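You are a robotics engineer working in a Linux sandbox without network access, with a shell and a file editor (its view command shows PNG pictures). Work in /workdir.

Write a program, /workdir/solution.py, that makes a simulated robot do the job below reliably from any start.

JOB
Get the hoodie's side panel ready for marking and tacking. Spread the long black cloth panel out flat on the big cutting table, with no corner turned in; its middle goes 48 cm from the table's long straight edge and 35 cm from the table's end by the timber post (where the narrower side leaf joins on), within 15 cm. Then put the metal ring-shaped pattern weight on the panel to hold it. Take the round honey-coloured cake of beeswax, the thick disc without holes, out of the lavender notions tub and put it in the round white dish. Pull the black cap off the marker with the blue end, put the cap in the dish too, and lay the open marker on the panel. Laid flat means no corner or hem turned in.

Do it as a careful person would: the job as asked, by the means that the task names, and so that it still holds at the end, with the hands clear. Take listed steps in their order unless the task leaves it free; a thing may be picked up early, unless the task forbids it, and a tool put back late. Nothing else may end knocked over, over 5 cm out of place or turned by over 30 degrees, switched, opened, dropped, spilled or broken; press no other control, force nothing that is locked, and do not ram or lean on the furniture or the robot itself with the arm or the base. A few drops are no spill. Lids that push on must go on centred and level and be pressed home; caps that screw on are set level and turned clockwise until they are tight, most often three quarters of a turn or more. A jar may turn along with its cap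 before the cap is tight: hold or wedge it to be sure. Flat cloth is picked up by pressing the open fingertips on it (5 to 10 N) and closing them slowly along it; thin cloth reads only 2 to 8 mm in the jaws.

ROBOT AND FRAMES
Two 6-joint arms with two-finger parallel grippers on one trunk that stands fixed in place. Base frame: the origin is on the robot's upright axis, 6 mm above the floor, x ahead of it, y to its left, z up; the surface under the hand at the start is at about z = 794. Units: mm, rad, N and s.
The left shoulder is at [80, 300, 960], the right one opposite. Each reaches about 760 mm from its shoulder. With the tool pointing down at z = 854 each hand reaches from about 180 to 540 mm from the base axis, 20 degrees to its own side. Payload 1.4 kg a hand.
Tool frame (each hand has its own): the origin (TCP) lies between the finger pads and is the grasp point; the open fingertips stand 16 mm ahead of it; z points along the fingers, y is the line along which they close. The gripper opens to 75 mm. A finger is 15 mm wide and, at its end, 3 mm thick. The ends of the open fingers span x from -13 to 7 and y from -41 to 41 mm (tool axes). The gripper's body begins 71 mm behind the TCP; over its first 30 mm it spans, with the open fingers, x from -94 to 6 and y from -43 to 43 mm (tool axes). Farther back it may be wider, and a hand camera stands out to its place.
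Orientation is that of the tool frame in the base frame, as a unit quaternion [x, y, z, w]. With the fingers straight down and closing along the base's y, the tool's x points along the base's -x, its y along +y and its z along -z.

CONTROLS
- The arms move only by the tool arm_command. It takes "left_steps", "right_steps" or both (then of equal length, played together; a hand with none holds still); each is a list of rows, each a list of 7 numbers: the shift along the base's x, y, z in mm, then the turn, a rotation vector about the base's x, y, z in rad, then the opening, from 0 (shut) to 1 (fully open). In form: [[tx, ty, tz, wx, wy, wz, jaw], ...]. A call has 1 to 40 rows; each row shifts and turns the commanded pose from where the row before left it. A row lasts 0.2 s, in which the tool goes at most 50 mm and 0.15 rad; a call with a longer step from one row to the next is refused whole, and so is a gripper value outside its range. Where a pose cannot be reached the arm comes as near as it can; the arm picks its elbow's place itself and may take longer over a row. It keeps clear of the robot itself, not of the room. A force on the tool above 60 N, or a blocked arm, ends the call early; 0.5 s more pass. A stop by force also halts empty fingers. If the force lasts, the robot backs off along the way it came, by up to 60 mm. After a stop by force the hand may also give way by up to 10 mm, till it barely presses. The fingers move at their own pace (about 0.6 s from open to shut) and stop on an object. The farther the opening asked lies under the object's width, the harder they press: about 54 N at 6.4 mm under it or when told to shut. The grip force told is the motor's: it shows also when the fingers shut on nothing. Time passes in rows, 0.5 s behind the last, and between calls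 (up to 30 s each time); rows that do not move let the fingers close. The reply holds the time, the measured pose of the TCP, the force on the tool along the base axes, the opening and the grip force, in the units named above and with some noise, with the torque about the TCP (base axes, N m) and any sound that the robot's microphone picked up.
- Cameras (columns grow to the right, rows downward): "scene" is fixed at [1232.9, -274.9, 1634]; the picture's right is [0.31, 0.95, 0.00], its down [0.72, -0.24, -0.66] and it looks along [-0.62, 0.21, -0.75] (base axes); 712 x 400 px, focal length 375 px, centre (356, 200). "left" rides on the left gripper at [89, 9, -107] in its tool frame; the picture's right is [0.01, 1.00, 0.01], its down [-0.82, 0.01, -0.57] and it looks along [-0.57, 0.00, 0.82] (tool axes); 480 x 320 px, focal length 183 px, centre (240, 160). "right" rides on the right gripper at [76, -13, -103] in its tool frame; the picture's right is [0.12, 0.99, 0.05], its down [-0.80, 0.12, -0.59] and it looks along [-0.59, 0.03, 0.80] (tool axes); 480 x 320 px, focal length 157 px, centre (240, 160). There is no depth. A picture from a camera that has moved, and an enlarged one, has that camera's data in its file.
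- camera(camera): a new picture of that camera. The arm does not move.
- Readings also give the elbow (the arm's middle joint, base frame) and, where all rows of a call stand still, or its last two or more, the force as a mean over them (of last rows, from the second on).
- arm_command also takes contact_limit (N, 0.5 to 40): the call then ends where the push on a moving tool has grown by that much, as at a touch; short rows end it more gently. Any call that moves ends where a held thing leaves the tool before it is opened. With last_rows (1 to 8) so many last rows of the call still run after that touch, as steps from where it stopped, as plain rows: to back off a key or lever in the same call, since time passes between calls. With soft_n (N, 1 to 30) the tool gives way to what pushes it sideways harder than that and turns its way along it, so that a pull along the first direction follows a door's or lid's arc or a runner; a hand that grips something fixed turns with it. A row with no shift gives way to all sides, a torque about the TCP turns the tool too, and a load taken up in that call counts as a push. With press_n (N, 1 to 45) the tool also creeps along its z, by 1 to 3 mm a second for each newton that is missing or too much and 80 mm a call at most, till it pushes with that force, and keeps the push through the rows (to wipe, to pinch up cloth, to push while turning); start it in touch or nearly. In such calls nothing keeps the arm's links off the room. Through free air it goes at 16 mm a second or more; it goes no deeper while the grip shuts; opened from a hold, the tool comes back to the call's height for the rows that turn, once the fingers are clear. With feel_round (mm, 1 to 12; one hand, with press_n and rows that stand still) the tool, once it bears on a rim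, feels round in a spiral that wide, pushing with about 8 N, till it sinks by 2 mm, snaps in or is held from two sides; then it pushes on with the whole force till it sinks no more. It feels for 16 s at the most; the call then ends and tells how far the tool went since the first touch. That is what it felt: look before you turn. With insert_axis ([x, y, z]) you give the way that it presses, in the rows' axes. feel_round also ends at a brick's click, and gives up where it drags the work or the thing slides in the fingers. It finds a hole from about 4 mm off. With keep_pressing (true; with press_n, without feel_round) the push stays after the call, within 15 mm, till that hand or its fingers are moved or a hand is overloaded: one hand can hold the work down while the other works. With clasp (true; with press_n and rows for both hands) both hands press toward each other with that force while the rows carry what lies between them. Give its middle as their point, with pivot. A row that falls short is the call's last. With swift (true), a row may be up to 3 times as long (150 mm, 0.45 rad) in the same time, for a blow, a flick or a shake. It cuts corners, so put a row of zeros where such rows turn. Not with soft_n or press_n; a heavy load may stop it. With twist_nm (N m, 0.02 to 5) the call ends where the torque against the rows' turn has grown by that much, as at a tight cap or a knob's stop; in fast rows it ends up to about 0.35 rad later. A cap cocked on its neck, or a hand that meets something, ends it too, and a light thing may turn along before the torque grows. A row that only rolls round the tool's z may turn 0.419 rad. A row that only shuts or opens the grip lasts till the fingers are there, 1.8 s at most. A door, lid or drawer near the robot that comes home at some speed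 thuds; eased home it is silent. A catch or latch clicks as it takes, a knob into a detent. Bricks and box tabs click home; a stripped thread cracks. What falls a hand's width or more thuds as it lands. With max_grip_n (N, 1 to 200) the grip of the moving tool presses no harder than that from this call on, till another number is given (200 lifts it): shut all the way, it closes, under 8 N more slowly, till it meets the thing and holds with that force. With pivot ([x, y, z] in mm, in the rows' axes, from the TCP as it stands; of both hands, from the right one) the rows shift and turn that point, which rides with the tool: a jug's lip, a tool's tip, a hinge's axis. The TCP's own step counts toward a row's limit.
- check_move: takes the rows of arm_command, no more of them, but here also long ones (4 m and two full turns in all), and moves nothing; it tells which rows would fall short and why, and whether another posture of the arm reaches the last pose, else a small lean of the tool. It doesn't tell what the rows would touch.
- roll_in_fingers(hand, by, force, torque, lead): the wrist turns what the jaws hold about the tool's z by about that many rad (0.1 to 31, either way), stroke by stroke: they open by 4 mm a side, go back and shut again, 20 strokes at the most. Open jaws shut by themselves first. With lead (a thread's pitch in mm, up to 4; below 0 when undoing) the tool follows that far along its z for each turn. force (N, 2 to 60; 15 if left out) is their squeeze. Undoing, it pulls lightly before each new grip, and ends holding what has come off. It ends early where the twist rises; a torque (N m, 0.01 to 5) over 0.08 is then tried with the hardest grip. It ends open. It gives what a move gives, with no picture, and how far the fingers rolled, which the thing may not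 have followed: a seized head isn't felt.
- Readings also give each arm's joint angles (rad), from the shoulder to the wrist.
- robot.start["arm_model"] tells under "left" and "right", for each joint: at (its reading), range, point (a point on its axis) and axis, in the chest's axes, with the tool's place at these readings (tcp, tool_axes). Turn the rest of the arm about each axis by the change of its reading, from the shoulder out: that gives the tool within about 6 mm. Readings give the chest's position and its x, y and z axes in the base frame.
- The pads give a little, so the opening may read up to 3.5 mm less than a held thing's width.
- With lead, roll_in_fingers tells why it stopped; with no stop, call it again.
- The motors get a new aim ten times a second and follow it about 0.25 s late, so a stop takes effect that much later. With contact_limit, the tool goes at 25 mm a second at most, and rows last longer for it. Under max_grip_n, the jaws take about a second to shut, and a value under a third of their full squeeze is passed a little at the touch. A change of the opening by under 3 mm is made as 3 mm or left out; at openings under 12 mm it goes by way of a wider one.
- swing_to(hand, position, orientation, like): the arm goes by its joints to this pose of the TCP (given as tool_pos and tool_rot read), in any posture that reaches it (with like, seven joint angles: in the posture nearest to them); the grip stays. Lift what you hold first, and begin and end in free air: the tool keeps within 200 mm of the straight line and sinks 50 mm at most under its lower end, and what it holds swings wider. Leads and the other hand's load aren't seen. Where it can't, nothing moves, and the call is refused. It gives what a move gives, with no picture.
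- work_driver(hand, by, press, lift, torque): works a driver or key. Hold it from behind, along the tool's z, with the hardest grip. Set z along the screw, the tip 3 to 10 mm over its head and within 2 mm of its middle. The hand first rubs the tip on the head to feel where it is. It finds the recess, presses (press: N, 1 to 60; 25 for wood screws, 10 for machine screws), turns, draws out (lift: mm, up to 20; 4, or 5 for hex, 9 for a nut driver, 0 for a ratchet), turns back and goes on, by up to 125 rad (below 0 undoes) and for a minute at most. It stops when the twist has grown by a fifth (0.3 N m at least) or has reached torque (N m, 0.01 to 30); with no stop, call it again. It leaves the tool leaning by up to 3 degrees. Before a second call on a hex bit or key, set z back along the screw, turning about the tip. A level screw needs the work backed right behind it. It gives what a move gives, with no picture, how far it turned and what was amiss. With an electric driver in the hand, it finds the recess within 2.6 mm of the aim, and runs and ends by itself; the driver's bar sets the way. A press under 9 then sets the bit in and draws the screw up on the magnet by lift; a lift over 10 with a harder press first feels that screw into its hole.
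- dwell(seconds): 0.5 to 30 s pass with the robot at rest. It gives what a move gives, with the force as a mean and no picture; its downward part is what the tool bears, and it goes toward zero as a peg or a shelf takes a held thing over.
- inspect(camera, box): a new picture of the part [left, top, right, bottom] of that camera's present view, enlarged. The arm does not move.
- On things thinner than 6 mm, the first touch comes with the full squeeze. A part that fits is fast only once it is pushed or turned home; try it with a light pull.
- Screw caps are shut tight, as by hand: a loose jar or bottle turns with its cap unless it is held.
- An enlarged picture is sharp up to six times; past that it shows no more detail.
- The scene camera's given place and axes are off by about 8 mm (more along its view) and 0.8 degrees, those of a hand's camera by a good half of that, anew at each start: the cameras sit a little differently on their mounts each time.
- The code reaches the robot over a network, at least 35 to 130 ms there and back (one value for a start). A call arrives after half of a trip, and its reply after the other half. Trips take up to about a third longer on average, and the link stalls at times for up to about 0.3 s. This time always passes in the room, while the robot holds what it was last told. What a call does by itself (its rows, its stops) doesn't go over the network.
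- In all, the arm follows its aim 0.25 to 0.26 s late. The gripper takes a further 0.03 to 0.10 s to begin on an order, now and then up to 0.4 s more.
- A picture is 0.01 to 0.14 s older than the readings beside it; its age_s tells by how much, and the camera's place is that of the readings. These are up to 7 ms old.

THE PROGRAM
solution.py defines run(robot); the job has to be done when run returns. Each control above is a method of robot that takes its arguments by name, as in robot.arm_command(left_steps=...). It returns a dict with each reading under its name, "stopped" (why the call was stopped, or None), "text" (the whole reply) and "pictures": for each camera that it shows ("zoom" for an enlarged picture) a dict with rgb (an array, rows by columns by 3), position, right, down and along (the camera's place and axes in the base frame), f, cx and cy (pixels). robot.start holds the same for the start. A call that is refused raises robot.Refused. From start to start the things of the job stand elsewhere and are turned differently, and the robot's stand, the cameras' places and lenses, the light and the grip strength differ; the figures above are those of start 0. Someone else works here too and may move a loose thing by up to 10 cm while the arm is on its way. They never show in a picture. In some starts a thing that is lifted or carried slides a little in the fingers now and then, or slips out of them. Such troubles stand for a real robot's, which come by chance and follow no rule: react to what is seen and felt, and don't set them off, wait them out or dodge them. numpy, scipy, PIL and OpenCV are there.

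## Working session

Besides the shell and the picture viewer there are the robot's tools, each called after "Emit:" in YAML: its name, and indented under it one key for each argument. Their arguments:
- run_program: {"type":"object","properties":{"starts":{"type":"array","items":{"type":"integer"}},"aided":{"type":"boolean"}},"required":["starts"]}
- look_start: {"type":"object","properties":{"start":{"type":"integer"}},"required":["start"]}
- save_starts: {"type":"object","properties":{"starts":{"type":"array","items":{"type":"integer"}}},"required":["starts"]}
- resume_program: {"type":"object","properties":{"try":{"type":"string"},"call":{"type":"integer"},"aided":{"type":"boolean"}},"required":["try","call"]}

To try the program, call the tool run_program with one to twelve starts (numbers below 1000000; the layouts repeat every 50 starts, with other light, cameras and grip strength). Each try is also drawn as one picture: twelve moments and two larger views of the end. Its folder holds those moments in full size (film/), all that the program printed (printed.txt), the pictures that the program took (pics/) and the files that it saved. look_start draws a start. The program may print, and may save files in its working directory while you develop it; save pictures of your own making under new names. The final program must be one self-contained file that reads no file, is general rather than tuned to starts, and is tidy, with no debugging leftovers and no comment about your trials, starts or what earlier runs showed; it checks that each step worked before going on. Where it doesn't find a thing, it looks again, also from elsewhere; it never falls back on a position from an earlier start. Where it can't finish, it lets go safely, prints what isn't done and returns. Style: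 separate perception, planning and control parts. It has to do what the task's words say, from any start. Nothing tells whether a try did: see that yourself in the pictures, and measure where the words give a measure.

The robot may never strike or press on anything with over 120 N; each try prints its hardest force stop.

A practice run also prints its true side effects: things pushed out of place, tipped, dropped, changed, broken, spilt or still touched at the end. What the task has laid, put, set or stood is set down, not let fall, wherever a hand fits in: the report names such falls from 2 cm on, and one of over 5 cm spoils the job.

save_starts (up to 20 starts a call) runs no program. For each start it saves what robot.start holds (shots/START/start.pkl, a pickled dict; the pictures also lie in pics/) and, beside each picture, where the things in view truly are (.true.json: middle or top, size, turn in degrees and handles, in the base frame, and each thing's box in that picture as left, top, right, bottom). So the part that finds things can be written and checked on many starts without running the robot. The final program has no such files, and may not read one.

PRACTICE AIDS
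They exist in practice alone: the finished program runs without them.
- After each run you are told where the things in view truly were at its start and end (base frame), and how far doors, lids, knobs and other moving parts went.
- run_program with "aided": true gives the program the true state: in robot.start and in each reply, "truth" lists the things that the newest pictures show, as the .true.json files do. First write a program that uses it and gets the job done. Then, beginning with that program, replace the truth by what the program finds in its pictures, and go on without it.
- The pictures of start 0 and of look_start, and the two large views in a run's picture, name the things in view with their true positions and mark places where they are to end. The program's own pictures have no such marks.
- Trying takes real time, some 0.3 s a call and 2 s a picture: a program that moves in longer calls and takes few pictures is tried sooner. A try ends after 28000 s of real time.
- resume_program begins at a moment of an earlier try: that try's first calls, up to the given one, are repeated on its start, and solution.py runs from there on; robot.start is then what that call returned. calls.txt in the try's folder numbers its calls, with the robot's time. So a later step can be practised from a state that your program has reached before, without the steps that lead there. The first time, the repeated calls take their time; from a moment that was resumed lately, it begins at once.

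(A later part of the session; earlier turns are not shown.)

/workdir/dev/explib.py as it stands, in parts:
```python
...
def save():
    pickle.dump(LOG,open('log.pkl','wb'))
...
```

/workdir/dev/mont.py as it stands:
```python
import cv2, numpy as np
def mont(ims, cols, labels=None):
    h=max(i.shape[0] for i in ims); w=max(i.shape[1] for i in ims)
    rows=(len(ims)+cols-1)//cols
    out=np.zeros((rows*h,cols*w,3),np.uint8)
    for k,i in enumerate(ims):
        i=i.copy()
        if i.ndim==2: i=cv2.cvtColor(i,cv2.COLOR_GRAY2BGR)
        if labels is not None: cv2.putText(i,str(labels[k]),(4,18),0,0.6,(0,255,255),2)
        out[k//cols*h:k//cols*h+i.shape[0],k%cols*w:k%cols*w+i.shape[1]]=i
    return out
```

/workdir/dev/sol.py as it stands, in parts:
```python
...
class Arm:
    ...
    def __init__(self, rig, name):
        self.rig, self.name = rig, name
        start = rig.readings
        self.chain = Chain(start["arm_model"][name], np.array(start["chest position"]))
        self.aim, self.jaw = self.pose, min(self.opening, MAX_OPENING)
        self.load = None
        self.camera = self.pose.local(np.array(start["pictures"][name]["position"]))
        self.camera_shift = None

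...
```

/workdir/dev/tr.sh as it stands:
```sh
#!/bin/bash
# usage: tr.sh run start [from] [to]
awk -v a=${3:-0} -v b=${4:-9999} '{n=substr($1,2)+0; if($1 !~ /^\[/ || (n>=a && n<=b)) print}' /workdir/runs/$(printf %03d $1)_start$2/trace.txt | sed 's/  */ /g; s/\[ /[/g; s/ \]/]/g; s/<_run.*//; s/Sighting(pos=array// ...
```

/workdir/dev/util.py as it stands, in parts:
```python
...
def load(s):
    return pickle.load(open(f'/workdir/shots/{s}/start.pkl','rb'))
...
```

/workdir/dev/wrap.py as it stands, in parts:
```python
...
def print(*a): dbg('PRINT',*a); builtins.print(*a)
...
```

Emit:
run_program:
  starts: [3,24,10,22]
  aided: true

```text
start 3: the program ran to its end; ended at 267 s after 189 calls; force stops 0; side effects: none; picture: runs/017_start3/film.png
truly, at the start (base frame, mm): black side panel middle [477.0, -463.0, 801.0], its own corners [[311.0, -395.0, 801.0], [304.0, -507.0, 801.0], [640.0, -524.0, 801.0], [647.0, -413.0, 801.0]], 100% lying open; left end of the cutting table top [729.0, -229.0, 800.0], turned -91.0 degrees; pattern weight middle [473.0, -269.0, 804.0], turned -36.0 degrees; cake of beeswax middle [501.0, 29.0, 812.0], turned 86.0 degrees; sorting dish top [447.0, -137.0, 807.0], turned -88.0 degrees; fabric marker middle [332.0, -333.0, 807.0], turned -91.0 degrees; spool of thread middle [410.0, 236.0, 829.0], turned -79.0 degrees; spool of thread middle [463.0, 263.0, 829.0], turned -79.0 degrees; thread cone middle [464.0, 216.0, 849.0], turned -79.0 degrees; spool of thread middle [404.0, 195.0, 829.0], turned -79.0 degrees; spool of thread middle [357.0, 178.0, 829.0], turned -79.0 degrees; marker cap middle [278.0, -331.0, 807.0], turned -91.0 degrees; reel of ribbon middle [523.0, 254.0, 811.0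], turned -79.0 degrees; thread cone middle [389.0, 130.0, 849.0], turned -79.0 degrees; sorting dish middle [447.0, -137.0, 818.0], turned -88.0 degrees; card of bias binding middle [454.0, 139.0, 809.0], turned -71.0 degrees
truly, at the end (base frame, mm): black side panel middle [683.0, -300.0, 801.0], its own corners [[506.0, -324.0, 801.0], [555.0, -425.0, 801.0], [855.0, -270.0, 801.0], [804.0, -170.0, 801.0]], 100% lying open; left end of the cutting table top [729.0, -229.0, 800.0], turned -91.0 degrees; pattern weight middle [669.0, -307.0, 806.0], turned -90.0 degrees; cake of beeswax middle [462.0, -139.0, 815.0], turned 59.0 degrees; sorting dish top [457.0, -129.0, 807.0], turned -92.0 degrees; fabric marker middle [576.0, -347.0, 810.0], turned -24.0 degrees; spool of thread middle [409.0, 236.0, 829.0], turned -79.0 degrees; spool of thread middle [463.0, 264.0, 829.0], turned -79.0 degrees; spool of thread middle [357.0, 179.0, 829.0], turned -79.0 degrees; spool of thread middle [404.0, 195.0, 829.0], turned -79.0 degrees; thread cone middle [464.0, 216.0, 849.0], turned -79.0 degrees; reel of ribbon middle [523.0, 254.0, 811.0], turned -79.0 degrees; thread cone middle [389.0, 131.0, 849.0], turned -79.0 degrees; card of bias binding middle [454.0, 140.0, 809.0], turned -71.0 degrees

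start 24: the program ran to its end; ended at 252 s after 186 calls; force stops 0; side effects: none; picture: runs/017_start24/film.png
truly, at the start (base frame, mm): black side panel middle [553.0, -351.0, 805.0], its own corners [[379.0, -307.0, 805.0], [388.0, -419.0, 805.0], [724.0, -389.0, 805.0], [715.0, -277.0, 805.0]], 100% lying open; left end of the cutting table top [770.0, -84.0, 803.0], turned -83.0 degrees; pattern weight middle [494.0, -192.0, 807.0], turned -96.0 degrees; cake of beeswax middle [485.0, 116.0, 815.0], turned -78.0 degrees; sorting dish top [484.0, -23.0, 810.0], turned -102.0 degrees; fabric marker middle [390.0, -233.0, 811.0], turned -84.0 degrees; spool of thread middle [368.0, 288.0, 832.0], turned -89.0 degrees; thread cone middle [391.0, 235.0, 852.0], turned -89.0 degrees; marker cap middle [336.0, -238.0, 811.0], turned -84.0 degrees; spare button middle [334.0, 212.0, 809.0], turned -89.0 degrees; spool of thread middle [417.0, 296.0, 832.0], turned -89.0 degrees; spool of thread middle [430.0, 335.0, 832.0], turned -89.0 degrees; thimble middle [370.0, 187.0, 817.0], turned -89.0 degrees; spare button middle [340.0, 179.0, 808.0], turned -59.0 degrees; thread cone middle [480.0, 306.0, 852.0], turned -89.0 degrees; card of bias binding middle [457.0, 233.0, 812.0], turned -81.0 degrees
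truly, at the end (base frame, mm): black side panel middle [652.0, -133.0, 805.0], its own corners [[525.0, -259.0, 805.0], [625.0, -310.0, 805.0], [772.0, -6.0, 805.0], [671.0, 43.0, 805.0]], 100% lying open; left end of the cutting table top [770.0, -84.0, 803.0], turned -83.0 degrees; pattern weight middle [660.0, -142.0, 810.0], turned -105.0 degrees; cake of beeswax middle [501.0, -20.0, 818.0], turned -69.0 degrees; sorting dish top [491.0, -20.0, 810.0], turned -102.0 degrees; fabric marker middle [613.0, -212.0, 813.0], turned 8.0 degrees; spool of thread middle [368.0, 287.0, 832.0], turned -89.0 degrees; spool of thread middle [430.0, 335.0, 832.0], turned -89.0 degrees; spool of thread middle [417.0, 296.0, 832.0], turned -89.0 degrees; spool of thread middle [487.0, 353.0, 832.0], turned -89.0 degrees; thread cone middle [391.0, 234.0, 852.0], turned -89.0 degrees; thread cone middle [480.0, 306.0, 852.0], turned -89.0 degrees; spare button middle [335.0, 212.0, 809.0], turned -89.0 degrees; thimble middle [370.0, 186.0, 817.0], turned -89.0 degrees; card of bias binding middle [457.0, 232.0, 812.0], turned -81.0 degrees; reel of ribbon middle [545.0, 334.0, 814.0], turned -89.0 degrees

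start 10: the program ran to its end; ended at 311 s after 228 calls; force stops 0; side effects: none; picture: runs/017_start10/film.png
truly, at the start (base frame, mm): black side panel middle [530.0, -507.0, 804.0], its own corners [[363.0, -442.0, 804.0], [358.0, -553.0, 804.0], [695.0, -566.0, 804.0], [700.0, -454.0, 804.0]], 100% lying open; left end of the cutting table top [779.0, -269.0, 803.0], turned -91.0 degrees; pattern weight middle [530.0, -287.0, 807.0], turned 158.0 degrees; cake of beeswax middle [523.0, -5.0, 815.0], turned -91.0 degrees; sorting dish top [489.0, -162.0, 810.0], turned -81.0 degrees; fabric marker middle [374.0, -384.0, 810.0], turned -102.0 degrees; spool of thread middle [446.0, 208.0, 832.0], turned -84.0 degrees; marker cap middle [321.0, -371.0, 810.0], turned -102.0 degrees; spool of thread middle [502.0, 231.0, 832.0], turned -84.0 degrees; spool of thread middle [438.0, 167.0, 832.0], turned -84.0 degrees; spool of thread middle [390.0, 154.0, 832.0], turned -84.0 degrees; thread cone middle [499.0, 183.0, 852.0], turned -84.0 degrees; sorting dish middle [489.0, -162.0, 821.0], turned -81.0 degrees; reel of ribbon middle [561.0, 217.0, 814.0], turned -84.0 degrees; thread cone middle [418.0, 104.0, 852.0], turned -84.0 degrees; card of bias binding middle [484.0, 108.0, 812.0], turned -76.0 degrees
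truly, at the end (base frame, mm): black side panel middle [663.0, -338.0, 804.0], its own corners [[497.0, -405.0, 804.0], [570.0, -490.0, 804.0], [822.0, -266.0, 804.0], [748.0, -182.0, 804.0]], 100% lying open; left end of the cutting table top [779.0, -269.0, 803.0], turned -91.0 degrees; pattern weight middle [655.0, -340.0, 809.0], turned 73.0 degrees; cake of beeswax middle [525.0, -161.0, 818.0], turned -106.0 degrees; sorting dish top [513.0, -164.0, 810.0], turned -79.0 degrees; fabric marker middle [583.0, -401.0, 813.0], turned -10.0 degrees; spool of thread middle [446.0, 208.0, 832.0], turned -84.0 degrees; spool of thread middle [502.0, 231.0, 832.0], turned -84.0 degrees; spool of thread middle [390.0, 154.0, 832.0], turned -84.0 degrees; spool of thread middle [438.0, 167.0, 832.0], turned -84.0 degrees; thread cone middle [499.0, 183.0, 852.0], turned -84.0 degrees; thread cone middle [418.0, 104.0, 852.0], turned -84.0 degrees; reel of ribbon middle [561.0, 218.0, 814.0], turned -84.0 degrees
weighting the panel: the fingers shut to 20 mm, which is not the ring weight
weighting the panel: the fingers shut to 19 mm, which is not the ring weight
weighting the panel: the fingers shut to 19 mm, which is not the ring weight

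start 22: the program ran to its end; ended at 268 s after 190 calls; force stops 1, the hardest at 60 N; side effects: none; picture: runs/017_start22/film.png
truly, at the start (base frame, mm): black side panel middle [442.0, -456.0, 803.0], its own corners [[279.0, -382.0, 802.0], [267.0, -493.0, 802.0], [603.0, -524.0, 802.0], [615.0, -413.0, 802.0]], 100% lying open; left end of the cutting table top [704.0, -233.0, 801.0], turned -94.0 degrees; pattern weight middle [295.0, -242.0, 805.0], turned -98.0 degrees; cake of beeswax middle [441.0, 53.0, 813.0], turned -65.0 degrees; sorting dish top [430.0, -127.0, 808.0], turned -100.0 degrees; fabric marker middle [285.0, -316.0, 809.0], turned -96.0 degrees; spool of thread middle [426.0, 279.0, 830.0], turned -100.0 degrees; spool of thread middle [407.0, 242.0, 830.0], turned -100.0 degrees; spool of thread middle [357.0, 243.0, 830.0], turned -100.0 degrees; thread cone middle [471.0, 241.0, 850.0], turned -100.0 degrees; spool of thread middle [486.0, 286.0, 830.0], turned -100.0 degrees; thread cone middle [370.0, 187.0, 850.0], turned -100.0 degrees; card of bias binding middle [435.0, 173.0, 810.0], turned -92.0 degrees; reel of ribbon middle [539.0, 257.0, 812.0], turned -100.0 degrees; spare button middle [310.0, 174.0, 807.0], turned -100.0 degrees; notions tub middle [472.0, 157.0, 827.0], turned -100.0 degrees
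truly, at the end (base frame, mm): black side panel middle [653.0, -243.0, 803.0], its own corners [[474.0, -260.0, 802.0], [520.0, -363.0, 802.0], [826.0, -221.0, 802.0], [779.0, -119.0, 802.0]], 100% lying open; left end of the cutting table top [704.0, -233.0, 801.0], turned -94.0 degrees; pattern weight middle [661.0, -244.0, 808.0], turned -9.0 degrees; cake of beeswax middle [450.0, -137.0, 816.0], turned -46.0 degrees; sorting dish top [448.0, -132.0, 808.0], turned -100.0 degrees; fabric marker middle [570.0, -269.0, 811.0], turned -45.0 degrees; spool of thread middle [357.0, 242.0, 830.0], turned -99.0 degrees; spool of thread middle [426.0, 278.0, 830.0], turned -99.0 degrees; spool of thread middle [407.0, 242.0, 830.0], turned -99.0 degrees; spool of thread middle [486.0, 285.0, 830.0], turned -99.0 degrees; thread cone middle [370.0, 186.0, 850.0], turned -99.0 degrees; thread cone middle [471.0, 240.0, 850.0], turned -99.0 degrees; thimble middle [341.0, 142.0, 815.0], turned -99.0 degrees; card of bias binding middle [435.0, 172.0, 810.0], turned -91.0 degrees; reel of ribbon middle [539.0, 256.0, 812.0], turned -99.0 degrees; notions tub middle [472.0, 157.0, 827.0], turned -99.0 degrees
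putting the beeswax in the dish: stopped in row 1 (right hand): the force on the tool passed its limit at 60 N (the readings are from after the stop); the commanded pose is now the measured one
```

```bash
cd /workdir && grep -n PRINT runs/017_start10/trace.txt runs/017_start22/trace.txt | cut -c1-100; W=150 dev/tr.sh 17 10 36 66
```

```text
runs/017_start10/trace.txt:50:[50] PRINT weighting the panel: the fingers shut to 20 mm, which is no
runs/017_start10/trace.txt:70:[69] PRINT weighting the panel: the fingers shut to 19 mm, which is no
runs/017_start10/trace.txt:90:[88] PRINT weighting the panel: the fingers shut to 19 mm, which is no
runs/017_start22/trace.txt:115:[113] PRINT putting the beeswax in the dish: stopped in row 1 (right 
[36] t=58 r n=21 [172.2 -601.2 998.9] lag [2.2 -1.2 -1.1] [0.1 0.3 -0.] o 66.0 travel<park<first_seen<see_panel<panel_is_spread<a
[37] find_panel (array([671.2, -345.3, 818.]), 42, 345, 37624)
[37] flat 1.629193809204935 1.0020240758495793 miss 134.58783037708716 goal [787.9 -278.3 794.]
[38] find_ring ([539.7, -292.5, 825.])
[39] t=64 r n=19 [537.2 -299.2 917.1] lag [-0.6 -1.1 3.4] [-0.4 0. -0.6] o 75.0 travel<close_in<take<fetch<weight_panel<attempt
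[40] find_ring ([549.8, -287.6, 814.4])
[41] t=65 r n=1 [550.8 -295.8 879.4] lag [2.9 -2.7 6.4] [-0.3 -0.6 -0.2] o 75.0 line<travel<close_in<take<fetch<weight_panel<attem
[42] find_ring ([546.5, -287.6, 813.3])
[43] t=66 r n=3 [544.1 -292.8 845.7] lag [2.5 -2.4 6.2] [-0.3 -0.8 0.] o 75.0 move<touch_down<take<fetch<weight_panel<attempt
[44] t=67 r n=2 [545.4 -292.5 835.2] lag [3.3 -1.8 7.4] [-0.3 -1. 0.] o 75.0 move<touch_down<take<fetch<weight_panel<attempt
[45] t=68 r n=1 [544.9 -292.6 830.4] lag [3.3 -1.4 7.6] [-0.3 -0.8 0.1] o 75.0 line<sink<touch_down<take<fetch<weight_panel<attem
[46] t=69 r n=1 [544.9 -292.9 829.5] lag [3.6 -1.4 11.7] [-0.3 -0.8 0.1] o 75.0 line<sink<touch_down<take<fetch<weight_panel<attem
[47] t=70 r n=1 [545.1 -293.3 828.9] lag [4. -1.6 16.1] [-0.3 -0.9 0.] o 74.7 line<sink<touch_down<take<fetch<weight_panel<attem
[48] t=70 r n=1 [545. -292.7 829.3] lag [3.9 -1. 10.5] [-0.3 -0.9 -0.] o 75.0 line<ease<take<fetch<weight_panel<attempt
[49] t=72 r n=4 [546.6 -291.7 829.6] lag [5.5 -0. 10.8] [0.3 -1.3 -0.2] o 19.5 grip<take<fetch<weight_panel<attempt
[50] t=73 r n=1 [535.7 -287.5 830.2] lag [-5.4 4.2 11.4] [1.5 1.4 -0.4] o 74.7 open_to<grip<take<fetch<weight_panel<attempt
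[50] PRINT weighting the panel: the fingers shut to 20 mm, which is not the ring weight
[52] t=77 r n=4 [534.6 -287. 834.1] lag [-1.1 0.5 -4.1] [0.1 0.4 -0.] o 75.0 lift_off<get_clear<attempt
[53] t=78 r n=4 [535.6 -287.6 875.5] lag [-1.2 0.4 -8.8] [0.2 1.2 -0.1] o 75.0 move<lift_off<get_clear<attempt
[54] t=83 r n=19 [173.8 -601.6 997.9] lag [3.8 -1.6 -2.1] [0.1 0.1 0.7] o 75.0 travel<park<lying<is_on_panel<attempt
[55] find_ring ([524.7, -284. , 820.3])
[56] find_panel (array([671.2, -345.3, 813.3]), 42, 345, 37620)
[56] on panel ring weight [80.]
[57] find_ring ([524.7, -284. , 820.3])
[58] t=90 r n=29 [523.6 -289.5 912.7] lag [-0.3 0.3 3.8] [-0.3 -0.2 -0.5] o 75.0 travel<close_in<take<fetch<weight_panel<attempt
[59] find_ring ([534.6, -277.2, 812.7])
[60] t=91 r n=1 [536.7 -285.1 878.1] lag [3. -2.1 6.8] [-0.4 -0.7 -0.1] o 75.0 line<travel<close_in<take<fetch<weight_panel<attem
[61] find_ring ([532. , -275.3, 810.])
[62] t=93 r n=4 [531.1 -280.9 841.3] lag [2.9 -1.9 5.5] [-0.6 -1. -0.2] o 75.0 move<touch_down<take<fetch<weight_panel<attempt
[63] t=94 r n=2 [528.5 -280.1 829.8] lag [0.2 -0.8 4.8] [-0.3 -0.4 -0.1] o 75.0 move<touch_down<take<fetch<weight_panel<attempt
[64] t=95 r n=1 [529.3 -280.1 828.5] lag [-0.9 -0.1 8.5] [-0.1 -0.1 -0.1] o 74.7 line<sink<touch_down<take<fetch<weight_panel<attem
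[65] t=95 r n=1 [529.4 -280.4 827.8] lag [-2.1 0.3 12.8] [0. 0.3 -0.2] o 74.7 line<sink<touch_down<take<fetch<weight_panel<attem
[66] t=96 r n=1 [529.6 -280.1 827.6] lag [-3.1 1.1 17.6] [0.2 0.5 -0.2] o 74.7 line<sink<touch_down<take<fetch<weight_panel<attem
```

```bash
cd /workdir && awk '{n=substr($1,2)+0; if(n>=62&&n<=95) print}' runs/017_start22/trace.txt | sed 's/  */ /g' | cut -c1-190
```

```text
[62] t=98 r n=2 [ 353. -255. 843.] lag [-5.1 -1.1 -7.1] [-0.1 1.1 -0.4] F [ 1.2 1. -3.3] T [-0.6 -1.2 0. ] o 60.5 move<lift_off<take<fetch<weight_panel<attempt
[63] t=104 r n=27 [ 652.6 -239.9 852. ] lag [-4.6 2. -3.6] [-0.2 1.4 -0.1] F [-10.6 -1.6 -1.4] T [-0.2 -0.5 -0.6] o 60.5 travel<put_on_panel<weight_panel<attempt
[64] match_panel (array([ 665.8, -237.9, 804. ]), 25, 351, 39352)
[65] t=105 r n=1 [ 655.1 -242.3 837.2] lag [-6.6 1.7 -9.1] [-0.1 2.3 -0.4] F [-3.1 -0.3 -1.5] T [-0.2 0.1 -0.2] o 60.5 move<touch_down<set_down<put_on_panel<weight_panel
[66] t=106 r n=2 [ 660.5 -242.6 829.6] lag [ -3.3 1. -10.1] [-0.1 1.4 -0.4] F [12.8 0.9 -1.9] T [-0.2 1.4 -0.2] o 60.5 move<touch_down<set_down<put_on_panel<weight_panel
[67] t=106 r n=1 [ 661.1 -242.3 828.7] lag [-0.3 0.8 -6. ] [-0. 0.4 -0.2] F [10.3 1.3 1.6] T [-0.1 0.7 -0.2] o 60.5 line<sink<touch_down<set_down<put_on_panel<weight_
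[68] t=107 r n=1 [ 661.3 -242.3 828.3] lag [ 2.6 0.6 -1.4] [ 0. -0.4 -0.1] F [11.4 1.2 0.7] T [-0.5 0.4 -0.1] o 60.5 line<sink<touch_down<set_down<put_on_panel<weight_
[69] t=108 r n=1 [ 660.8 -241.5 827.6] lag [5. 1.1 2.9] [ 0.1 -1.1 0.1] F [5. 0.3 1.5] T [-0.3 -0.3 -0.3] o 60.5 line<sink<touch_down<set_down<put_on_panel<weight_
[70] t=108 r n=1 [ 660.6 -241.9 827.7] lag [7.4 1. 8. ] [ 0.2 -1.8 0.1] F [5. 0.7 1.4] T [-0.6 -0.3 0.7] o 60.5 line<sink<touch_down<set_down<put_on_panel<weight_
[71] t=109 r n=1 [ 660.5 -242. 827.4] lag [ 9.7 1. 12.7] [ 0.1 -2.5 0.1] F [7.8 1. 3.1] T [-0.2 -0.1 0. ] o 60.5 line<sink<touch_down<set_down<put_on_panel<weight_
[72] t=110 r n=1 [ 660.1 -241.9 827.3] lag [9.3 1.1 6.6] [ 0.1 -2.5 0.1] F [ 3.6 -0.3 0.9] T [-0.1 -1. 0.3] o 60.5 line<ease<set_down<put_on_panel<weight_panel<attem
[73] t=111 r n=1 [ 660.1 -240.9 828.3] lag [9.3 2.1 7.6] [ 0.2 -2.5 0.2] F [ 5.6 0.8 -0.4] T [-0.2 0.2 0. ] o 70.4 open_to<set_down<put_on_panel<weight_panel<attempt
[74] t=113 r n=4 [ 659.5 -241.5 833.1] lag [-0.6 -0.6 -3.2] [0.1 0.4 0. ] F [-4.8 -0.2 -1.6] T [-0.2 -0.5 -0.2] o 70.4 lift_off<set_down<put_on_panel<weight_panel<attemp
[75] t=114 r n=4 [ 658.6 -241.5 864.2] lag [ -2.1 -1.2 -12.3] [-0.1 1.1 -0. ] F [-0.3 -0.3 -2.9] T [ 0.2 -1.1 0.2] o 70.4 move<lift_off<set_down<put_on_panel<weight_panel<a
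[76] t=119 r n=21 [ 170.3 -602.3 999.1] lag [ 0.3 -2.3 -0.9] [-0. 0.6 -0.4] F [ 1.9 -2.9 1.6] T [-0.7 0.3 -0.7] o 70.4 travel<park<lying<is_on_panel<attempt
[77] find_ring Sighting(pos=array([ 672. , -241.2, 810. ]), axis=None, capped=False)
[78] find_panel (array([ 663.1, -241.3, 803. ]), 25, 351, 39396)
[78] on panel ring weight [-58.2]
[79] find_dish Sighting(pos=array([ 435.2, -119.6, 838. ]), axis=None, capped=False)
[80] find_wax None
[81] t=124 l n=19 [327. 93. 967.8] lag [-3. 3. 0.8] [-0.2 -0. -0.1] F [-2.1 0.7 -1.2] T [-0.1 0.3 0.2] o 75.1 travel<lookouts<search<locate<fetch<move_wax<attem
[82] find_wax Sighting(pos=array([422.7, 68.2, 822. ]), axis=array([0.9, 0.4, 0. ]), capped=False)
[83] t=129 l n=19 [251.3 477.8 999.8] lag [ 1.3 -2.2 -0.2] [-0.1 0.4 0.4] F [2.9 2.1 2.1] T [0.4 0.4 0.8] o 75.1 travel<park<close_in<take<fetch<move_wax<attempt
[84] t=135 r n=27 [399.8 58.5 910.3] lag [0.2 0.4 7.4] [ 0.5 -0.3 0.1] F [2.8 4. 1.9] T [-0.8 0.8 0.3] o 54.4 travel<close_in<take<fetch<move_wax<attempt
[85] find_wax Sighting(pos=array([433.6, 61.4, 832.2]), axis=array([1. , 0.2, 0. ]), capped=False)
[86] t=136 r n=2 [405.9 54.7 885.3] lag [-3.4 -0.5 2.2] [-0. 0.1 0.4] F [-1. -0.8 0.9] T [-0.8 1. 0.7] o 54.4 line<travel<close_in<take<fetch<move_wax<attempt
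[87] find_wax Sighting(pos=array([431.9, 60.9, 831.6]), axis=array([1. , 0.3, 0. ]), capped=False)
[88] t=138 r n=3 [427.8 59.7 868.7] lag [-2.6 -0.3 2.5] [ 0.1 -0.2 -0.3] F [-6.4 -5.2 0.8] T [-0.3 -0.1 -0.4] o 54.4 move<touch_down<take<fetch<move_wax<attempt
[89] t=139 r n=3 [430.5 62.4 861.3] lag [0.9 2.6 7.3] [ 0.4 -0.7 -0.4] F [3.3 5.6 1.6] T [-0.9 0.4 -0.7] o 54.4 move<touch_down<take<fetch<move_wax<attempt
[90] t=140 r n=1 [427. 59.3 852.7] lag [-0.1 1.6 3.7] [ 0. -0.5 -0.5] F [1.3 2. 2.8] T [-0.3 0.5 -0.1] o 54.4 line<sink<touch_down<take<fetch<move_wax<attempt
[91] t=140 r n=1 [428. 60.2 851.8] lag [0.9 2.3 7.8] [ 0.5 -0.4 -0.1] F [-0.6 -0.6 2. ] T [-0.8 0.3 -0.2] o 54.4 line<sink<touch_down<take<fetch<move_wax<attempt
[92] t=141 r n=1 [427.1 59.5 846.2] lag [0.7 2.1 7.2] [ 0.3 -0.3 0. ] F [-0.1 0.7 1.3] T [ 0.1 0.8 -0.4] o 54.4 line<sink<touch_down<take<fetch<move_wax<attempt
[93] t=142 r n=1 [427.1 59.5 841.2] lag [0.8 2.2 7.2] [ 0.3 -0.2 0.1] F [0. 0.2 1.8] T [-0.5 0.6 -0.3] o 54.4 line<sink<touch_down<take<fetch<move_wax<attempt
[94] t=143 r n=1 [428.9 61.7 839.9] lag [ 2.7 4.4 10.9] [ 1. -0.7 0. ] F [0.3 0.5 1.6] T [-0.5 1. 0.3] o 54.4 line<sink<touch_down<take<fetch<move_wax<attempt
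[95] t=143 r n=1 [431.3 63.6 838.6] lag [ 6.4 7.8 14.6] [ 2.1 -1.8 0. ] F [2.6 3.1 4.8] T [-0.3 1.3 0.4] o 54.4 line<sink<touch_down<take<fetch<move_wax<attempt
```

```bash
cd /workdir && awk '{n=substr($1,2)+0; if(n>=96&&n<=128) print}' runs/017_start22/trace.txt | sed 's/  */ /g; s/ T \[[^]]*\]//' | cut -c1-140; echo; W=120 dev/tr.sh 17 10 20 36; W=120 dev/tr.sh 17 10 96 110
```

```text
[96] t=144 r n=2 [430.4 64.5 838.5] lag [ 8.5 11.6 19.5] [ 3. -2.4 -0.1] F [2.2 2. 4. ] o 54.4 line<sink<touch_down<take<fetch<move_wax<atte
[97] t=145 r n=1 [424.9 58.6 829.9] lag [ 3. 5.7 10.9] [ 1.6 -1.2 -0. ] F [-0.9 -1.9 1.8] o 46.4 open_to<take<fetch<move_wax<attempt
[98] t=146 r n=1 [425.2 58.3 829.7] lag [ 3.3 5.4 15.7] [ 1.8 -1.2 -0.2] F [-0.6 -0.7 4. ] o 46.4 line<sink<take<fetch<move_wax<attempt
[99] t=147 r n=1 [424.8 59. 829. ] lag [ 3.1 5.9 20. ] [ 1.9 -1.2 -0.1] F [-1.2 -0.3 5.6] o 46.3 line<sink<take<fetch<move_wax<attempt
[100] t=148 r n=1 [424.7 59.2 829.4] lag [ 3. 6.1 14.4] [ 1.9 -1.2 -0.1] F [0.5 0. 3.4] o 46.4 line<ease<take<fetch<move_wax<attempt
[101] t=149 r n=4 [425.2 59.4 829.4] lag [ 3.5 6.3 14.4] [ 2.1 -1.2 -0.1] F [1. 0.5 3.4] o 42.5 grip<take<fetch<move_wax<attempt
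[102] t=151 r n=4 [425.5 59.1 830.9] lag [ 0.3 -0.3 -6.5] [ 0. -0.1 -0. ] F [-0.2 0.1 -2.7] o 42.5 lift_off<take<fetch<move_wax<attempt
[103] t=152 r n=2 [422. 55.6 836.3] lag [ -2.9 -4.1 -13.6] [-1. 0.8 -0.1] F [-2.1 -2.7 -1.9] o 42.5 move<lift_off<take<fetch<move_wax<attemp
[104] t=153 r n=3 [419.5 56.1 870.7] lag [ 1.2 -4.3 -10.4] [-1. 1.1 0. ] F [ 2.8 1.8 -1.8] o 42.5 move<take<fetch<move_wax<attempt
[105] t=154 r n=3 [405.9 56. 896.6] lag [ -0.7 -2.4 -11.2] [-0.9 1.2 0. ] F [ 4.2 3.1 -1.8] o 42.5 move<take<fetch<move_wax<attempt
[106] t=157 r n=13 [ 431.4 -125.7 886.6] lag [-2.5 -0.2 -4.3] [-0.6 1.1 -0.6] F [3.3 2.5 0.3] o 42.5 travel<put_in_dish<move_wax<attempt
[107] find_dish Sighting(pos=array([ 442.8, -112.5, 810.3]), axis=None, capped=False)
[108] t=159 r n=6 [ 445.6 -119. 834.5] lag [ 1.6 -0.7 10.1] [-0. -0.4 -0.4] F [-1.6 -0.8 3.7] o 42.5 move<touch_down<set_down<put_in_dish<mo
[109] t=161 r n=5 [ 469.7 -105.1 832.8] lag [29.8 12.6 34.8] [ 3.1 -7.4 -0.1] F [0.5 0.1 8.8] o 42.5 move<touch_down<set_down<put_in_dish<mo
[110] t=162 r n=4 [ 467.4 -106.7 832.5] lag [47.3 20.3 39.5] [ 4.8 -10.7 -0.1] F [3.5 2.9 8.5] o 42.5 line<sink<touch_down<set_down<put_in_d
[111] t=164 r n=4 [ 457. -111.1 831.8] lag [55. 24.1 43.8] [ 5.8 -12.7 0.1] F [1.5 0.1 9.6] o 42.5 line<sink<touch_down<set_down<put_in_dish
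[112] t=164 r n=1 [ 451.1 -114.2 832.2] lag [49.1 21. 38.2] [ 5.1 -11.2 0.1] F [ 1. -1.2 9.2] o 42.5 line<ease<set_down<put_in_dish<move_wax
[113] TEXT ['stopped in row 1 (right hand): the force on the tool passed its limit at 60 N (the readings are from after the stop); the comma
[113] t=165 r n=1 [ 450.4 -115.1 832.2] lag [0. 0. 0.] [0. 0. 0.] F [-0.3 -0.7 0.9] o 52.6 open_to<set_down<put_in_dish<move_wax<attempt
[113] PRINT putting the beeswax in the dish: stopped in row 1 (right hand): the force on the tool passed its limit at 60 N (the readings are
[115] t=168 r n=3 [ 446.2 -116.9 831.3] lag [-3.3 -1.6 -8.6] [-0.4 0.9 -0.1] F [ 2.3 0.6 -1.9] o 52.6 lift_off<get_clear<attempt
[116] t=170 r n=5 [ 447.7 -116.5 879.2] lag [ -5.1 -2.8 -11.3] [-1. 2.1 -0.1] F [ 0. -0.6 -2.2] o 52.6 move<lift_off<get_clear<attempt
[117] t=175 r n=23 [ 165.8 -598.6 990.9] lag [-4.2 1.4 -9.1] [ 1.8 1.5 -0.1] F [ 0.2 1.1 -1.4] o 52.6 travel<park<lying<is_in_dish<attempt
[118] find_wax Sighting(pos=array([ 449.2, -121.7, 822. ]), axis=None, capped=False)
[119] find_dish Sighting(pos=array([ 447.6, -116.9, 838. ]), axis=None, capped=False)
[119] in dish beeswax 5.136772142468244
[120] find_marker Sighting(pos=array([ 341.1, -316.4, 814. ]), axis=array([-1. , 0.1, 0. ]), capped=np.False_)
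[121] t=180 r n=17 [ 315.6 -317.4 895. ] lag [-4.5 -3.2 -3.8] [0.7 1.8 0.2] F [ 2.1 -1.4 0.2] o 45.5 travel<close_in<take<fetch<pull_cap<att
[122] find_marker Sighting(pos=array([ 342.4, -322.5, 814. ]), axis=array([-1. , 0.1, 0. ]), capped=np.False_)
[123] t=180 r n=1 [ 319.9 -320.2 870.4] lag [-1.5 0.4 1.6] [0.5 0.8 0.2] F [0.4 0.4 2.5] o 45.5 line<travel<close_in<take<fetch<pull_cap<att
[124] find_marker Sighting(pos=array([ 341.1, -324.2, 814. ]), axis=array([-1. , 0.1, 0. ]), capped=np.False_)
[125] t=182 r n=2 [ 318.3 -322. 846.5] lag [-3.3 0.8 1.3] [0.5 0.7 0.3] F [-0.1 0.2 2.2] o 45.5 move<touch_down<take<fetch<pull_cap<attempt
[126] t=182 r n=2 [ 320.9 -323.6 833.2] lag [-2.5 -0.4 -0.4] [0.5 0.6 0.3] F [0. 1.4 3.1] o 45.5 move<touch_down<take<fetch<pull_cap<attempt
[127] t=183 r n=1 [ 320.2 -323.7 828.3] lag [-2.6 -1.4 -0.3] [0.5 0.5 0.3] F [0.8 0.8 2.1] o 45.5 line<sink<touch_down<take<fetch<pull_cap<a
[128] t=184 r n=1 [ 319.2 -322.4 823.1] lag [-3.5 -1. -0.5] [0.5 0.5 0.5] F [ 0. -0.9 3.5] o 45.5 line<sink<touch_down<take<fetch<pull_cap<a

[20] find_table_end [874.6 69.5 794.]
[21] find_ring ([539. , -292.6, 802.])
[22] find_dish ([501.4, -167.3, 830.])
[23] find_marker ([432.1, -400.9, 806.]), axis=array([-1. , 0.2, 0.]), capped=np.True_)
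[24] find_panel (array([534.5, -514.7, 795.]), -3, 344, 37548)
[24] flat 0.0 1.0 miss 346.59055502897496 goal [787.9 -278.3 794.]
[25] t=36 r n=19 [529. -509.4 865.3] lag [-1.3 0.6 3.8] [0.3 -0. 0.1] o 66.0 travel<drag<spread_panel<attempt
[26] match_panel (array([536.5, -514.8, 795.]), -3, 344, 37548)
[27] t=37 r n=2 [534.8 -511.3 850.2] lag [3.2 -0.6 8.6] [0.3 -0.9 0.3] o 66.0 move<touch_down<drag<spread_panel<attempt
[28] t=38 r n=3 [531. -511. 834.3] lag [3.9 -1.6 9.4] [-0.1 -1.3 -0.] o 66.0 move<touch_down<drag<spread_panel<attempt
[29] t=39 r n=1 [531.9 -511. 833.8] lag [5.3 -2.2 13.9] [-0.5 -1.8 -0.1] o 66.0 line<sink<touch_down<drag<spread_panel<a
[30] t=40 r n=1 [534. -512.2 833.4] lag [8.5 -4.1 18.5] [-0.9 -2.6 -0.1] o 66.0 line<sink<touch_down<drag<spread_panel<a
[31] t=41 r n=4 [531. -510.4 831.6] lag [28.7 -14. 33.3] [-3.6 -7.4 -0.8] o 66.0 push<drag<spread_panel<attempt
[33] t=50 r n=41 [675.4 -335.3 836.4] lag [25. -14.7 47.4] [-2. -7.2 -0.7] o 66.0 push<drag<spread_panel<attempt
[34] t=53 r n=8 [676.9 -335.9 846.5] lag [1.5 -0.6 2.1] [-0. -0.4 -0.3] o 66.0 lift_off<drag<spread_panel<attempt
[35] t=54 r n=3 [669.5 -335.8 869.6] lag [-1.4 -1.3 -9.7] [0. 0.9 -0.5] o 66.0 move<lift_off<drag<spread_panel<attempt
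[36] t=58 r n=21 [172.2 -601.2 998.9] lag [2.2 -1.2 -1.1] [0.1 0.3 -0.] o 66.0 travel<park<first_seen<see_panel<panel_is
[96] t=149 r n=32 [477.4 -269.7 911.6] lag [0. -0.8 3.8] [-0.5 -0.3 -0.4] o 74.7 travel<close_in<take<fetch<weight_panel
[97] find_ring ([483.5, -257.3, 814.5])
[98] t=150 r n=1 [483.3 -263.3 877.5] lag [2.3 -0.7 4.4] [-0.4 -0.6 0.] o 74.7 line<travel<close_in<take<fetch<weight_pa
[99] find_ring ([481.7, -256.1, 812.])
[100] t=152 r n=3 [477.1 -262.3 842.8] lag [0.2 -1.6 2.6] [-0.4 -0.2 -0.] o 74.7 move<touch_down<take<fetch<weight_panel
[101] t=153 r n=2 [481.6 -261. 835.7] lag [2.5 -1.1 5.8] [-0.3 -0.7 -0.2] o 74.7 move<touch_down<take<fetch<weight_panel
[102] t=154 r n=1 [480.3 -261. 830.6] lag [2.9 -0.8 5.7] [-0.2 -0.9 -0.2] o 74.7 line<sink<touch_down<take<fetch<weight_
[103] t=154 r n=1 [480. -261.2 830.] lag [3.3 -0.7 10.1] [-0.2 -1. -0.4] o 74.7 line<sink<touch_down<take<fetch<weight_p
[104] t=155 r n=1 [480.6 -261.5 828.8] lag [4.4 -0.8 13.9] [0.1 -1.2 -0.3] o 74.4 line<sink<touch_down<take<fetch<weight
[105] t=156 r n=1 [480.3 -261. 829.9] lag [4.1 -0.3 9.] [0.2 -1.2 -0.3] o 74.4 line<ease<take<fetch<weight_panel<attempt
[106] t=158 r n=4 [480.4 -261.9 828.9] lag [4.2 -1.2 8.] [-0.2 -1.3 -0.1] o 60.0 grip<take<fetch<weight_panel<attempt
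[107] t=159 r n=3 [480.6 -261.7 830.7] lag [0.2 0.2 -6.2] [-0. -0. 0.1] o 60.0 lift_off<take<fetch<weight_panel<attempt
[108] t=160 r n=2 [474.3 -262.5 847.5] lag [-5.9 -0.4 -12.6] [0.1 1.9 0.1] o 60.0 move<lift_off<take<fetch<weight_panel<
[109] t=165 r n=21 [661.7 -340.7 865.] lag [-3.6 4.1 -0.8] [0.2 0.9 0.6] o 60.0 travel<put_on_panel<weight_panel<attempt
[110] match_panel (array([671.2, -345.3, 814.2]), 42, 345, 37620)
```

```bash
cd /workdir && cat dev/pics.py; ls runs/017_start10/pics | head -60 | tr '\n' ' '; cat > dev/lp.py <<'E'
"""usage: lp.py run start out cols width idx[:cam] ...  montage of logged pictures"""
import sys,pickle,numpy as np,cv2
from PIL import Image
run,start,out,cols,width=sys.argv[1:6]; cols=int(cols);width=int(width)
L=pickle.load(open(f'/workdir/runs/{int(run):03d}_start{start}/log.pkl','rb'))
ims=[]
for a in sys.argv[6:]:
    i,*c=a.split(':'); P=L[int(i)][1].get('pictures') or {}
    if not P: print('no picture',a); continue
    p=P[c[0]] if c else list(P.values())[0]
    im=np.asarray(p['rgb'],np.uint8); im=cv2.resize(im,(width,int(width*im.shape[0]/im.shape[1])),interpolation=cv2.INTER_CUBIC).copy()
    cv2.putText(im,a,(4,16),0,0.5,(255,0,0),1); ims.append(im)
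h=max(i.shape[0] for i in ims); ims=[np.pad(i,((0,h-i.shape[0]),(0,0),(0,0))) for i in ims]
while len(ims)%cols: ims.append(np.zeros_like(ims[0]))
Image.fromarray(np.vstack([np.hstack(ims[i:i+cols]) for i in range(0,len(ims),cols)])).save(out)
E
cat > dev/tt.py <<'E'
"""usage: tt.py run start name [from to]  truth of a thing over calls"""
import sys,pickle,numpy as np
np.set_printoptions(precision=1,suppress=True,linewidth=200)
L=pickle.load(open(f'/workdir/runs/{int(sys.argv[1]):03d}_start{sys.argv[2]}/log.pkl','rb'))
a,b=(int(x) for x in (sys.argv[4:6] or (0,9999))); last=None
for i,(tag,r) in enumerate(L):
    for x in r.get('truth') or []:
        if sys.argv[3] in x['name'] and a<=i<=b:
            d={k:v for k,v in x.items() if k in('centre','top','turn','turn_deg','yaw','yaw_deg','top_z','size','lies_open','tilt')}
            if d!=last: print(i,tag[:30],d)
            last=d
E
python dev/tt.py 17 10 weight 0 110 | cut -c1-170; python dev/lp.py 17 10 view/a.png 2 640 42 61 80 99
```

```text
import sys,glob,cv2
sys.path.insert(0,'/workdir/dev')
from mont import mont
# usage: pics.py out cols width files...
out,cols,w=sys.argv[1],int(sys.argv[2]),int(sys.argv[3])
ims=[cv2.imread(f) for f in sys.argv[4:]]
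ims=[cv2.resize(i,(w,int(i.shape[0]*w/i.shape[1])),interpolation=cv2.INTER_AREA) for i in ims]
cv2.imwrite(out,mont(ims,cols,[(f.split('/')[1][-7:]+' '+f.split('/')[-1][:-4]) for f in sys.argv[4:]]))
000_left.json 000_left.png 000_right.json 000_right.png 000_scene.json 000_scene.png 006_scene.json 006_scene.png 007_scene.json 007_scene.png 008_scene.json 008_scene.png 010_left.json 010_left.png 014_right.json 014_right.png 017_right.json 017_right.png 018_scene.json 018_scene.png 020_scene.json 020_scene.png 021_scene.json 021_scene.png 022_scene.json 022_scene.png 023_scene.json 023_scene.png 024_zoom.json 024_zoom.png 025_zoom.json 025_zoom.png 026_zoom.json 026_zoom.png 027_scene.json 027_scene.png 030_scene.json 030_scene.png 044_scene.json 044_scene.png 045_zoom.json 045_zoom.png 047_right.json 047_right.png 050_right.json 050_right.png 066_zoom.json 066_zoom.png 067_scene.json 067_scene.png 068_zoom.json 068_zoom.png 071_right.json 071_right.png 073_right.json 073_right.png 089_zoom.json 089_zoom.png 090_scene.json 090_scene.png 0 start {'centre': [530.0, -287.0, 807.0], 'size': [62.0, 62.0, 8.0], 'yaw': 158.0, 'tilt': 0}
49 grip<take<fetch<weight_panel {'centre': [521.0, -280.0, 807.0], 'size': [62.0, 62.0, 8.0], 'yaw': 156.0, 'tilt': 0}
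50 open_to<grip<take<fetch {'centre': [515.0, -278.0, 807.0], 'size': [62.0, 62.0, 8.0], 'yaw': 155.0, 'tilt': 0}
68 grip<take<fetch<weight_panel {'centre': [509.0, -272.0, 807.0], 'size': [62.0, 62.0, 8.0], 'yaw': 150.0, 'tilt': 0}
69 open_to<grip<take<fetch {'centre': [495.0, -270.0, 807.0], 'size': [62.0, 62.0, 8.0], 'yaw': 149.0, 'tilt': 0}
87 grip<take<fetch<weight_panel {'centre': [486.0, -263.0, 807.0], 'size': [62.0, 62.0, 8.0], 'yaw': 148.0, 'tilt': 0}
88 open_to<grip<take<fetch {'centre': [470.0, -258.0, 807.0], 'size': [62.0, 62.0, 8.0], 'yaw': 147.0, 'tilt': 0}
104 line<sink<touch_down<take {'centre': [471.0, -258.0, 807.0], 'size': [62.0, 62.0, 8.0], 'yaw': 147.0, 'tilt': 0}
106 grip<take<fetch<weight_panel {'centre': [478.0, -260.0, 808.0], 'size': [62.0, 62.0, 8.0], 'yaw': 142.0, 'tilt': 2}
108 move<lift_off<take<fetch {'centre': [471.0, -259.0, 825.0], 'size': [62.0, 62.0, 8.0], 'yaw': 142.0, 'tilt': 4}
109 travel<put_on_panel<weight_pan {'centre': [647.0, -335.0, 832.0], 'size': [62.0, 62.0, 8.0], 'yaw': 74.0, 'tilt': 5}
```

View /workdir/view/a.png

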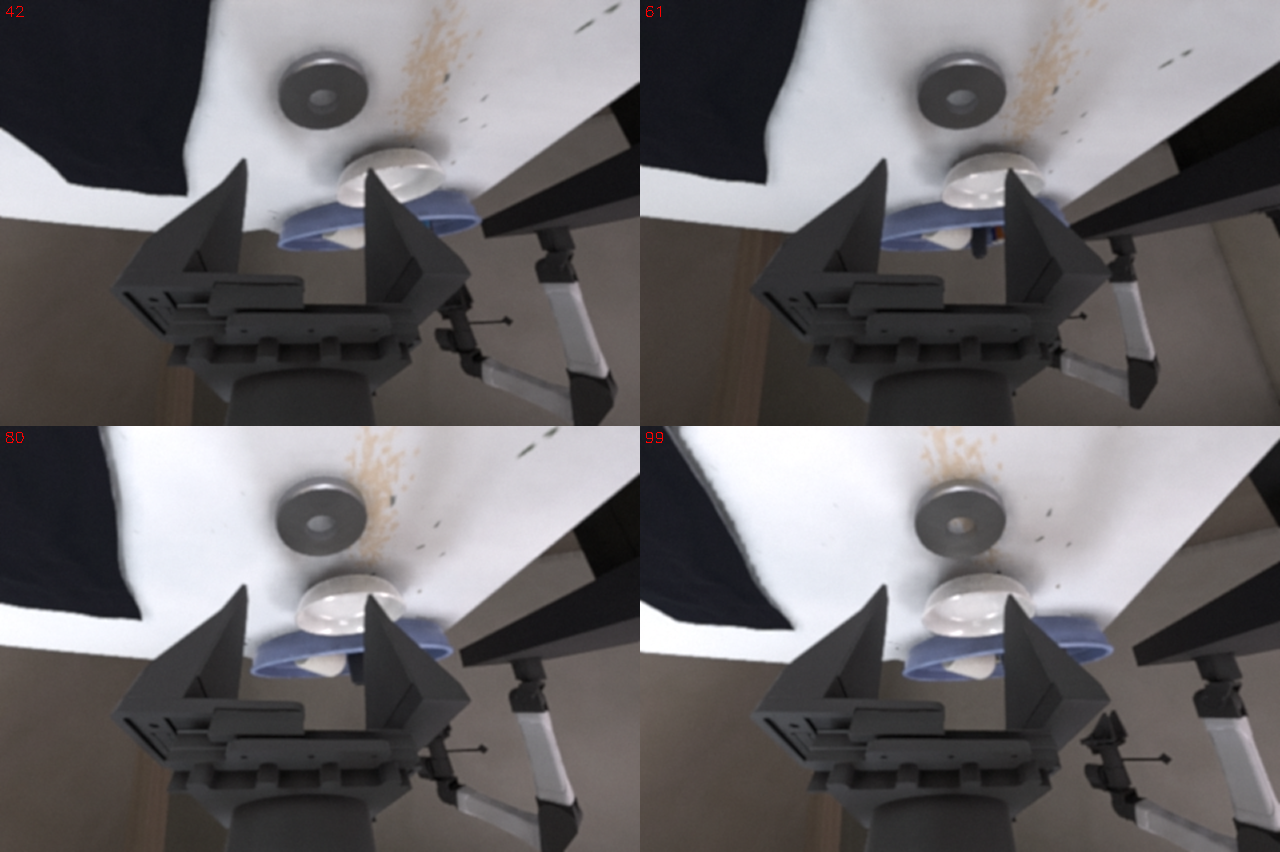

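```bash
cd /workdir && python dev/lp.py 17 22 view/a.png 2 640 87 107; for s in 3 24 10 22; do grep -h -A1 "put_in_dish" runs/017_start$s/trace.txt | grep find_dish | cut -c1-70; grep -h "in dish\|on panel\|held cap\|CHECK\|pull \|flat\|find_cap\|find_camera" runs/017_start$s/trace.txt | cut -c1-150 | sed 's/  */ /g'; echo; done
```

```text
[106] find_dish Sighting(pos=array([ 449.2, -136.2,  834.9]), axis=Non
[163] find_dish Sighting(pos=array([ 458.1, -133.7,  834. ]), axis=Non
[9] find_camera_shift None
[11] find_camera_shift None
[13] find_camera_shift None
[15] find_camera_shift None
[17] find_camera_shift None
[19] find_camera_shift [-4.6 1.2 2.7]
[22] find_camera_shift [-8.5 2.9 3. ]
[34] flat 0.510148433844904 0.9996600181323663 miss 341.11945288744613 goal [ 728.6 -238.5 794. ]
[49] flat 0.4559903277926196 1.013145965548504 miss 85.56148021317254 goal [ 728.6 -238.5 794. ]
[78] on panel ring weight [-61.4]
[119] in dish beeswax 7.417503491120245
[144] held cap 0.8182452445242584 [6. 1.5 0. ]
[154] CHECK 35.725415242332375 every row is in reach
[155] pull 14.29016609693295 7.476202762620929
[156] pull 17.862707621166187 9.765075323498394
[157] pull 21.435249145399425 10.968085970084559
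[158] pull 25.007790669632662 202.7646836983445
[174] find_cap Sighting(pos=array([ 449.4, -121.3, 807.8]), axis=array([-1. , 0.3, 0. ]), capped=False)
[175] in dish cap 9.062042393530811
[189] on panel marker [-15.9 -28.7 -41.4 -50.8 -33.9 -17. -0.1]

[101] find_dish Sighting(pos=array([482.3, -18.1, 843.7]), axis=None, 
[159] find_dish Sighting(pos=array([485.2, -22.1, 833.2]), axis=None, 
[9] find_camera_shift None
[11] find_camera_shift None
[13] find_camera_shift None
[15] find_camera_shift [-0.1 3.3 4.1]
[18] find_camera_shift [-2.4 0.1 -6.9]
[30] flat 0.2575195757028155 1.0010273268954182 miss 348.68174854106445 goal [762.3 -82.6 794. ]
[44] flat 2.091939251062854 0.9944524347647421 miss 118.9426623290426 goal [762.3 -82.6 794. ]
[75] on panel ring weight [-51.4]
[115] in dish beeswax 10.061970129520711
[141] held cap 0.7034363972994536 [-4.5 -9. 0. ]
[149] CHECK 35.45061555828618 every row is in reach
[150] pull 14.180246223314473 7.6961989509581485
[151] pull 17.72530777914309 9.212330850804321
[152] pull 21.270369334971708 10.45162595501894
[153] pull 24.815430890800325 12.052338603808025
[154] pull 28.360492446628946 231.17682189550175
[170] find_cap Sighting(pos=array([467.6, -3.7, 810.1]), axis=array([ 0.7, 0.8, -0. ]), capped=False)
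[171] in dish cap 29.548731540376483
[186] on panel marker [-33.6 -42. -50.5 -58.9 -51.8 -40.9 -27.2]

[149] find_dish Sighting(pos=array([ 506.3, -150. ,  820.7]), axis=Non
[203] find_dish Sighting(pos=array([ 513.5, -172.5,  849.2]), axis=Non
[9] find_camera_shift [ 8.6 4.3 -7.8]
[12] find_camera_shift [-3.6 -5.4 0.2]
[24] flat 0.0 1.0 miss 346.59055502897496 goal [ 787.9 -278.3 794. ]
[37] flat 1.629193809204935 1.0020240758495793 miss 134.58783037708716 goal [ 787.9 -278.3 794. ]
[56] on panel ring weight [80.]
[75] on panel ring weight [100.7]
[94] on panel ring weight [126.4]
[123] on panel ring weight [-62.4]
[160] in dish beeswax 5.196958360074349
[187] held cap 0.6076311283149701 [18. -7.5 0. ]
[197] CHECK 35.465605074188694 every row is in reach
[198] pull 14.186242029675478 108.92110882550446
[214] find_cap Sighting(pos=array([ 505.1, -180.3, 811.4]), axis=array([-0.8, 0.6, 0. ]), capped=False)
[215] in dish cap 22.781922201283756
[228] on panel marker [-25. -34.9 -44.9 -54.8 -51.6 -33. -14.4]

[107] find_dish Sighting(pos=array([ 442.8, -112.5,  810.3]), axis=Non
[162] find_dish Sighting(pos=array([ 459.4, -133.4,  823.1]), axis=Non
[164] find_dish Sighting(pos=array([ 459.7, -132.9,  823.8]), axis=Non
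[9] find_camera_shift None
[11] find_camera_shift [ 1.2 -6.6 0.6]
[14] find_camera_shift [-1.1 -2.2 4.3]
[29] flat 0.06827473525527239 1.0001015537727227 miss 345.13568684001336 goal [ 702.9 -231.7 794. ]
[43] flat 1.3137466779629676 0.9990860160454961 miss 41.00437177051954 goal [ 702.9 -231.7 794. ]
[78] on panel ring weight [-58.2]
[119] in dish beeswax 5.136772142468244
[145] held cap 0.7274649680689604 [-3. 7.5 7.5]
[155] CHECK 34.85500511434883 every row is in reach
[156] pull 13.942002045739532 7.286485115069212
[157] pull 17.427502557174414 141.67342728525648
[174] find_cap Sighting(pos=array([ 463.7, -110. , 808. ]), axis=array([-0.7, 0.7, 0. ]), capped=False)
[175] in dish cap 17.280386990437655
[190] on panel marker [-34.3 -42.4 -48.2 -53.7 -59.2 -48.8 -28.9]
```

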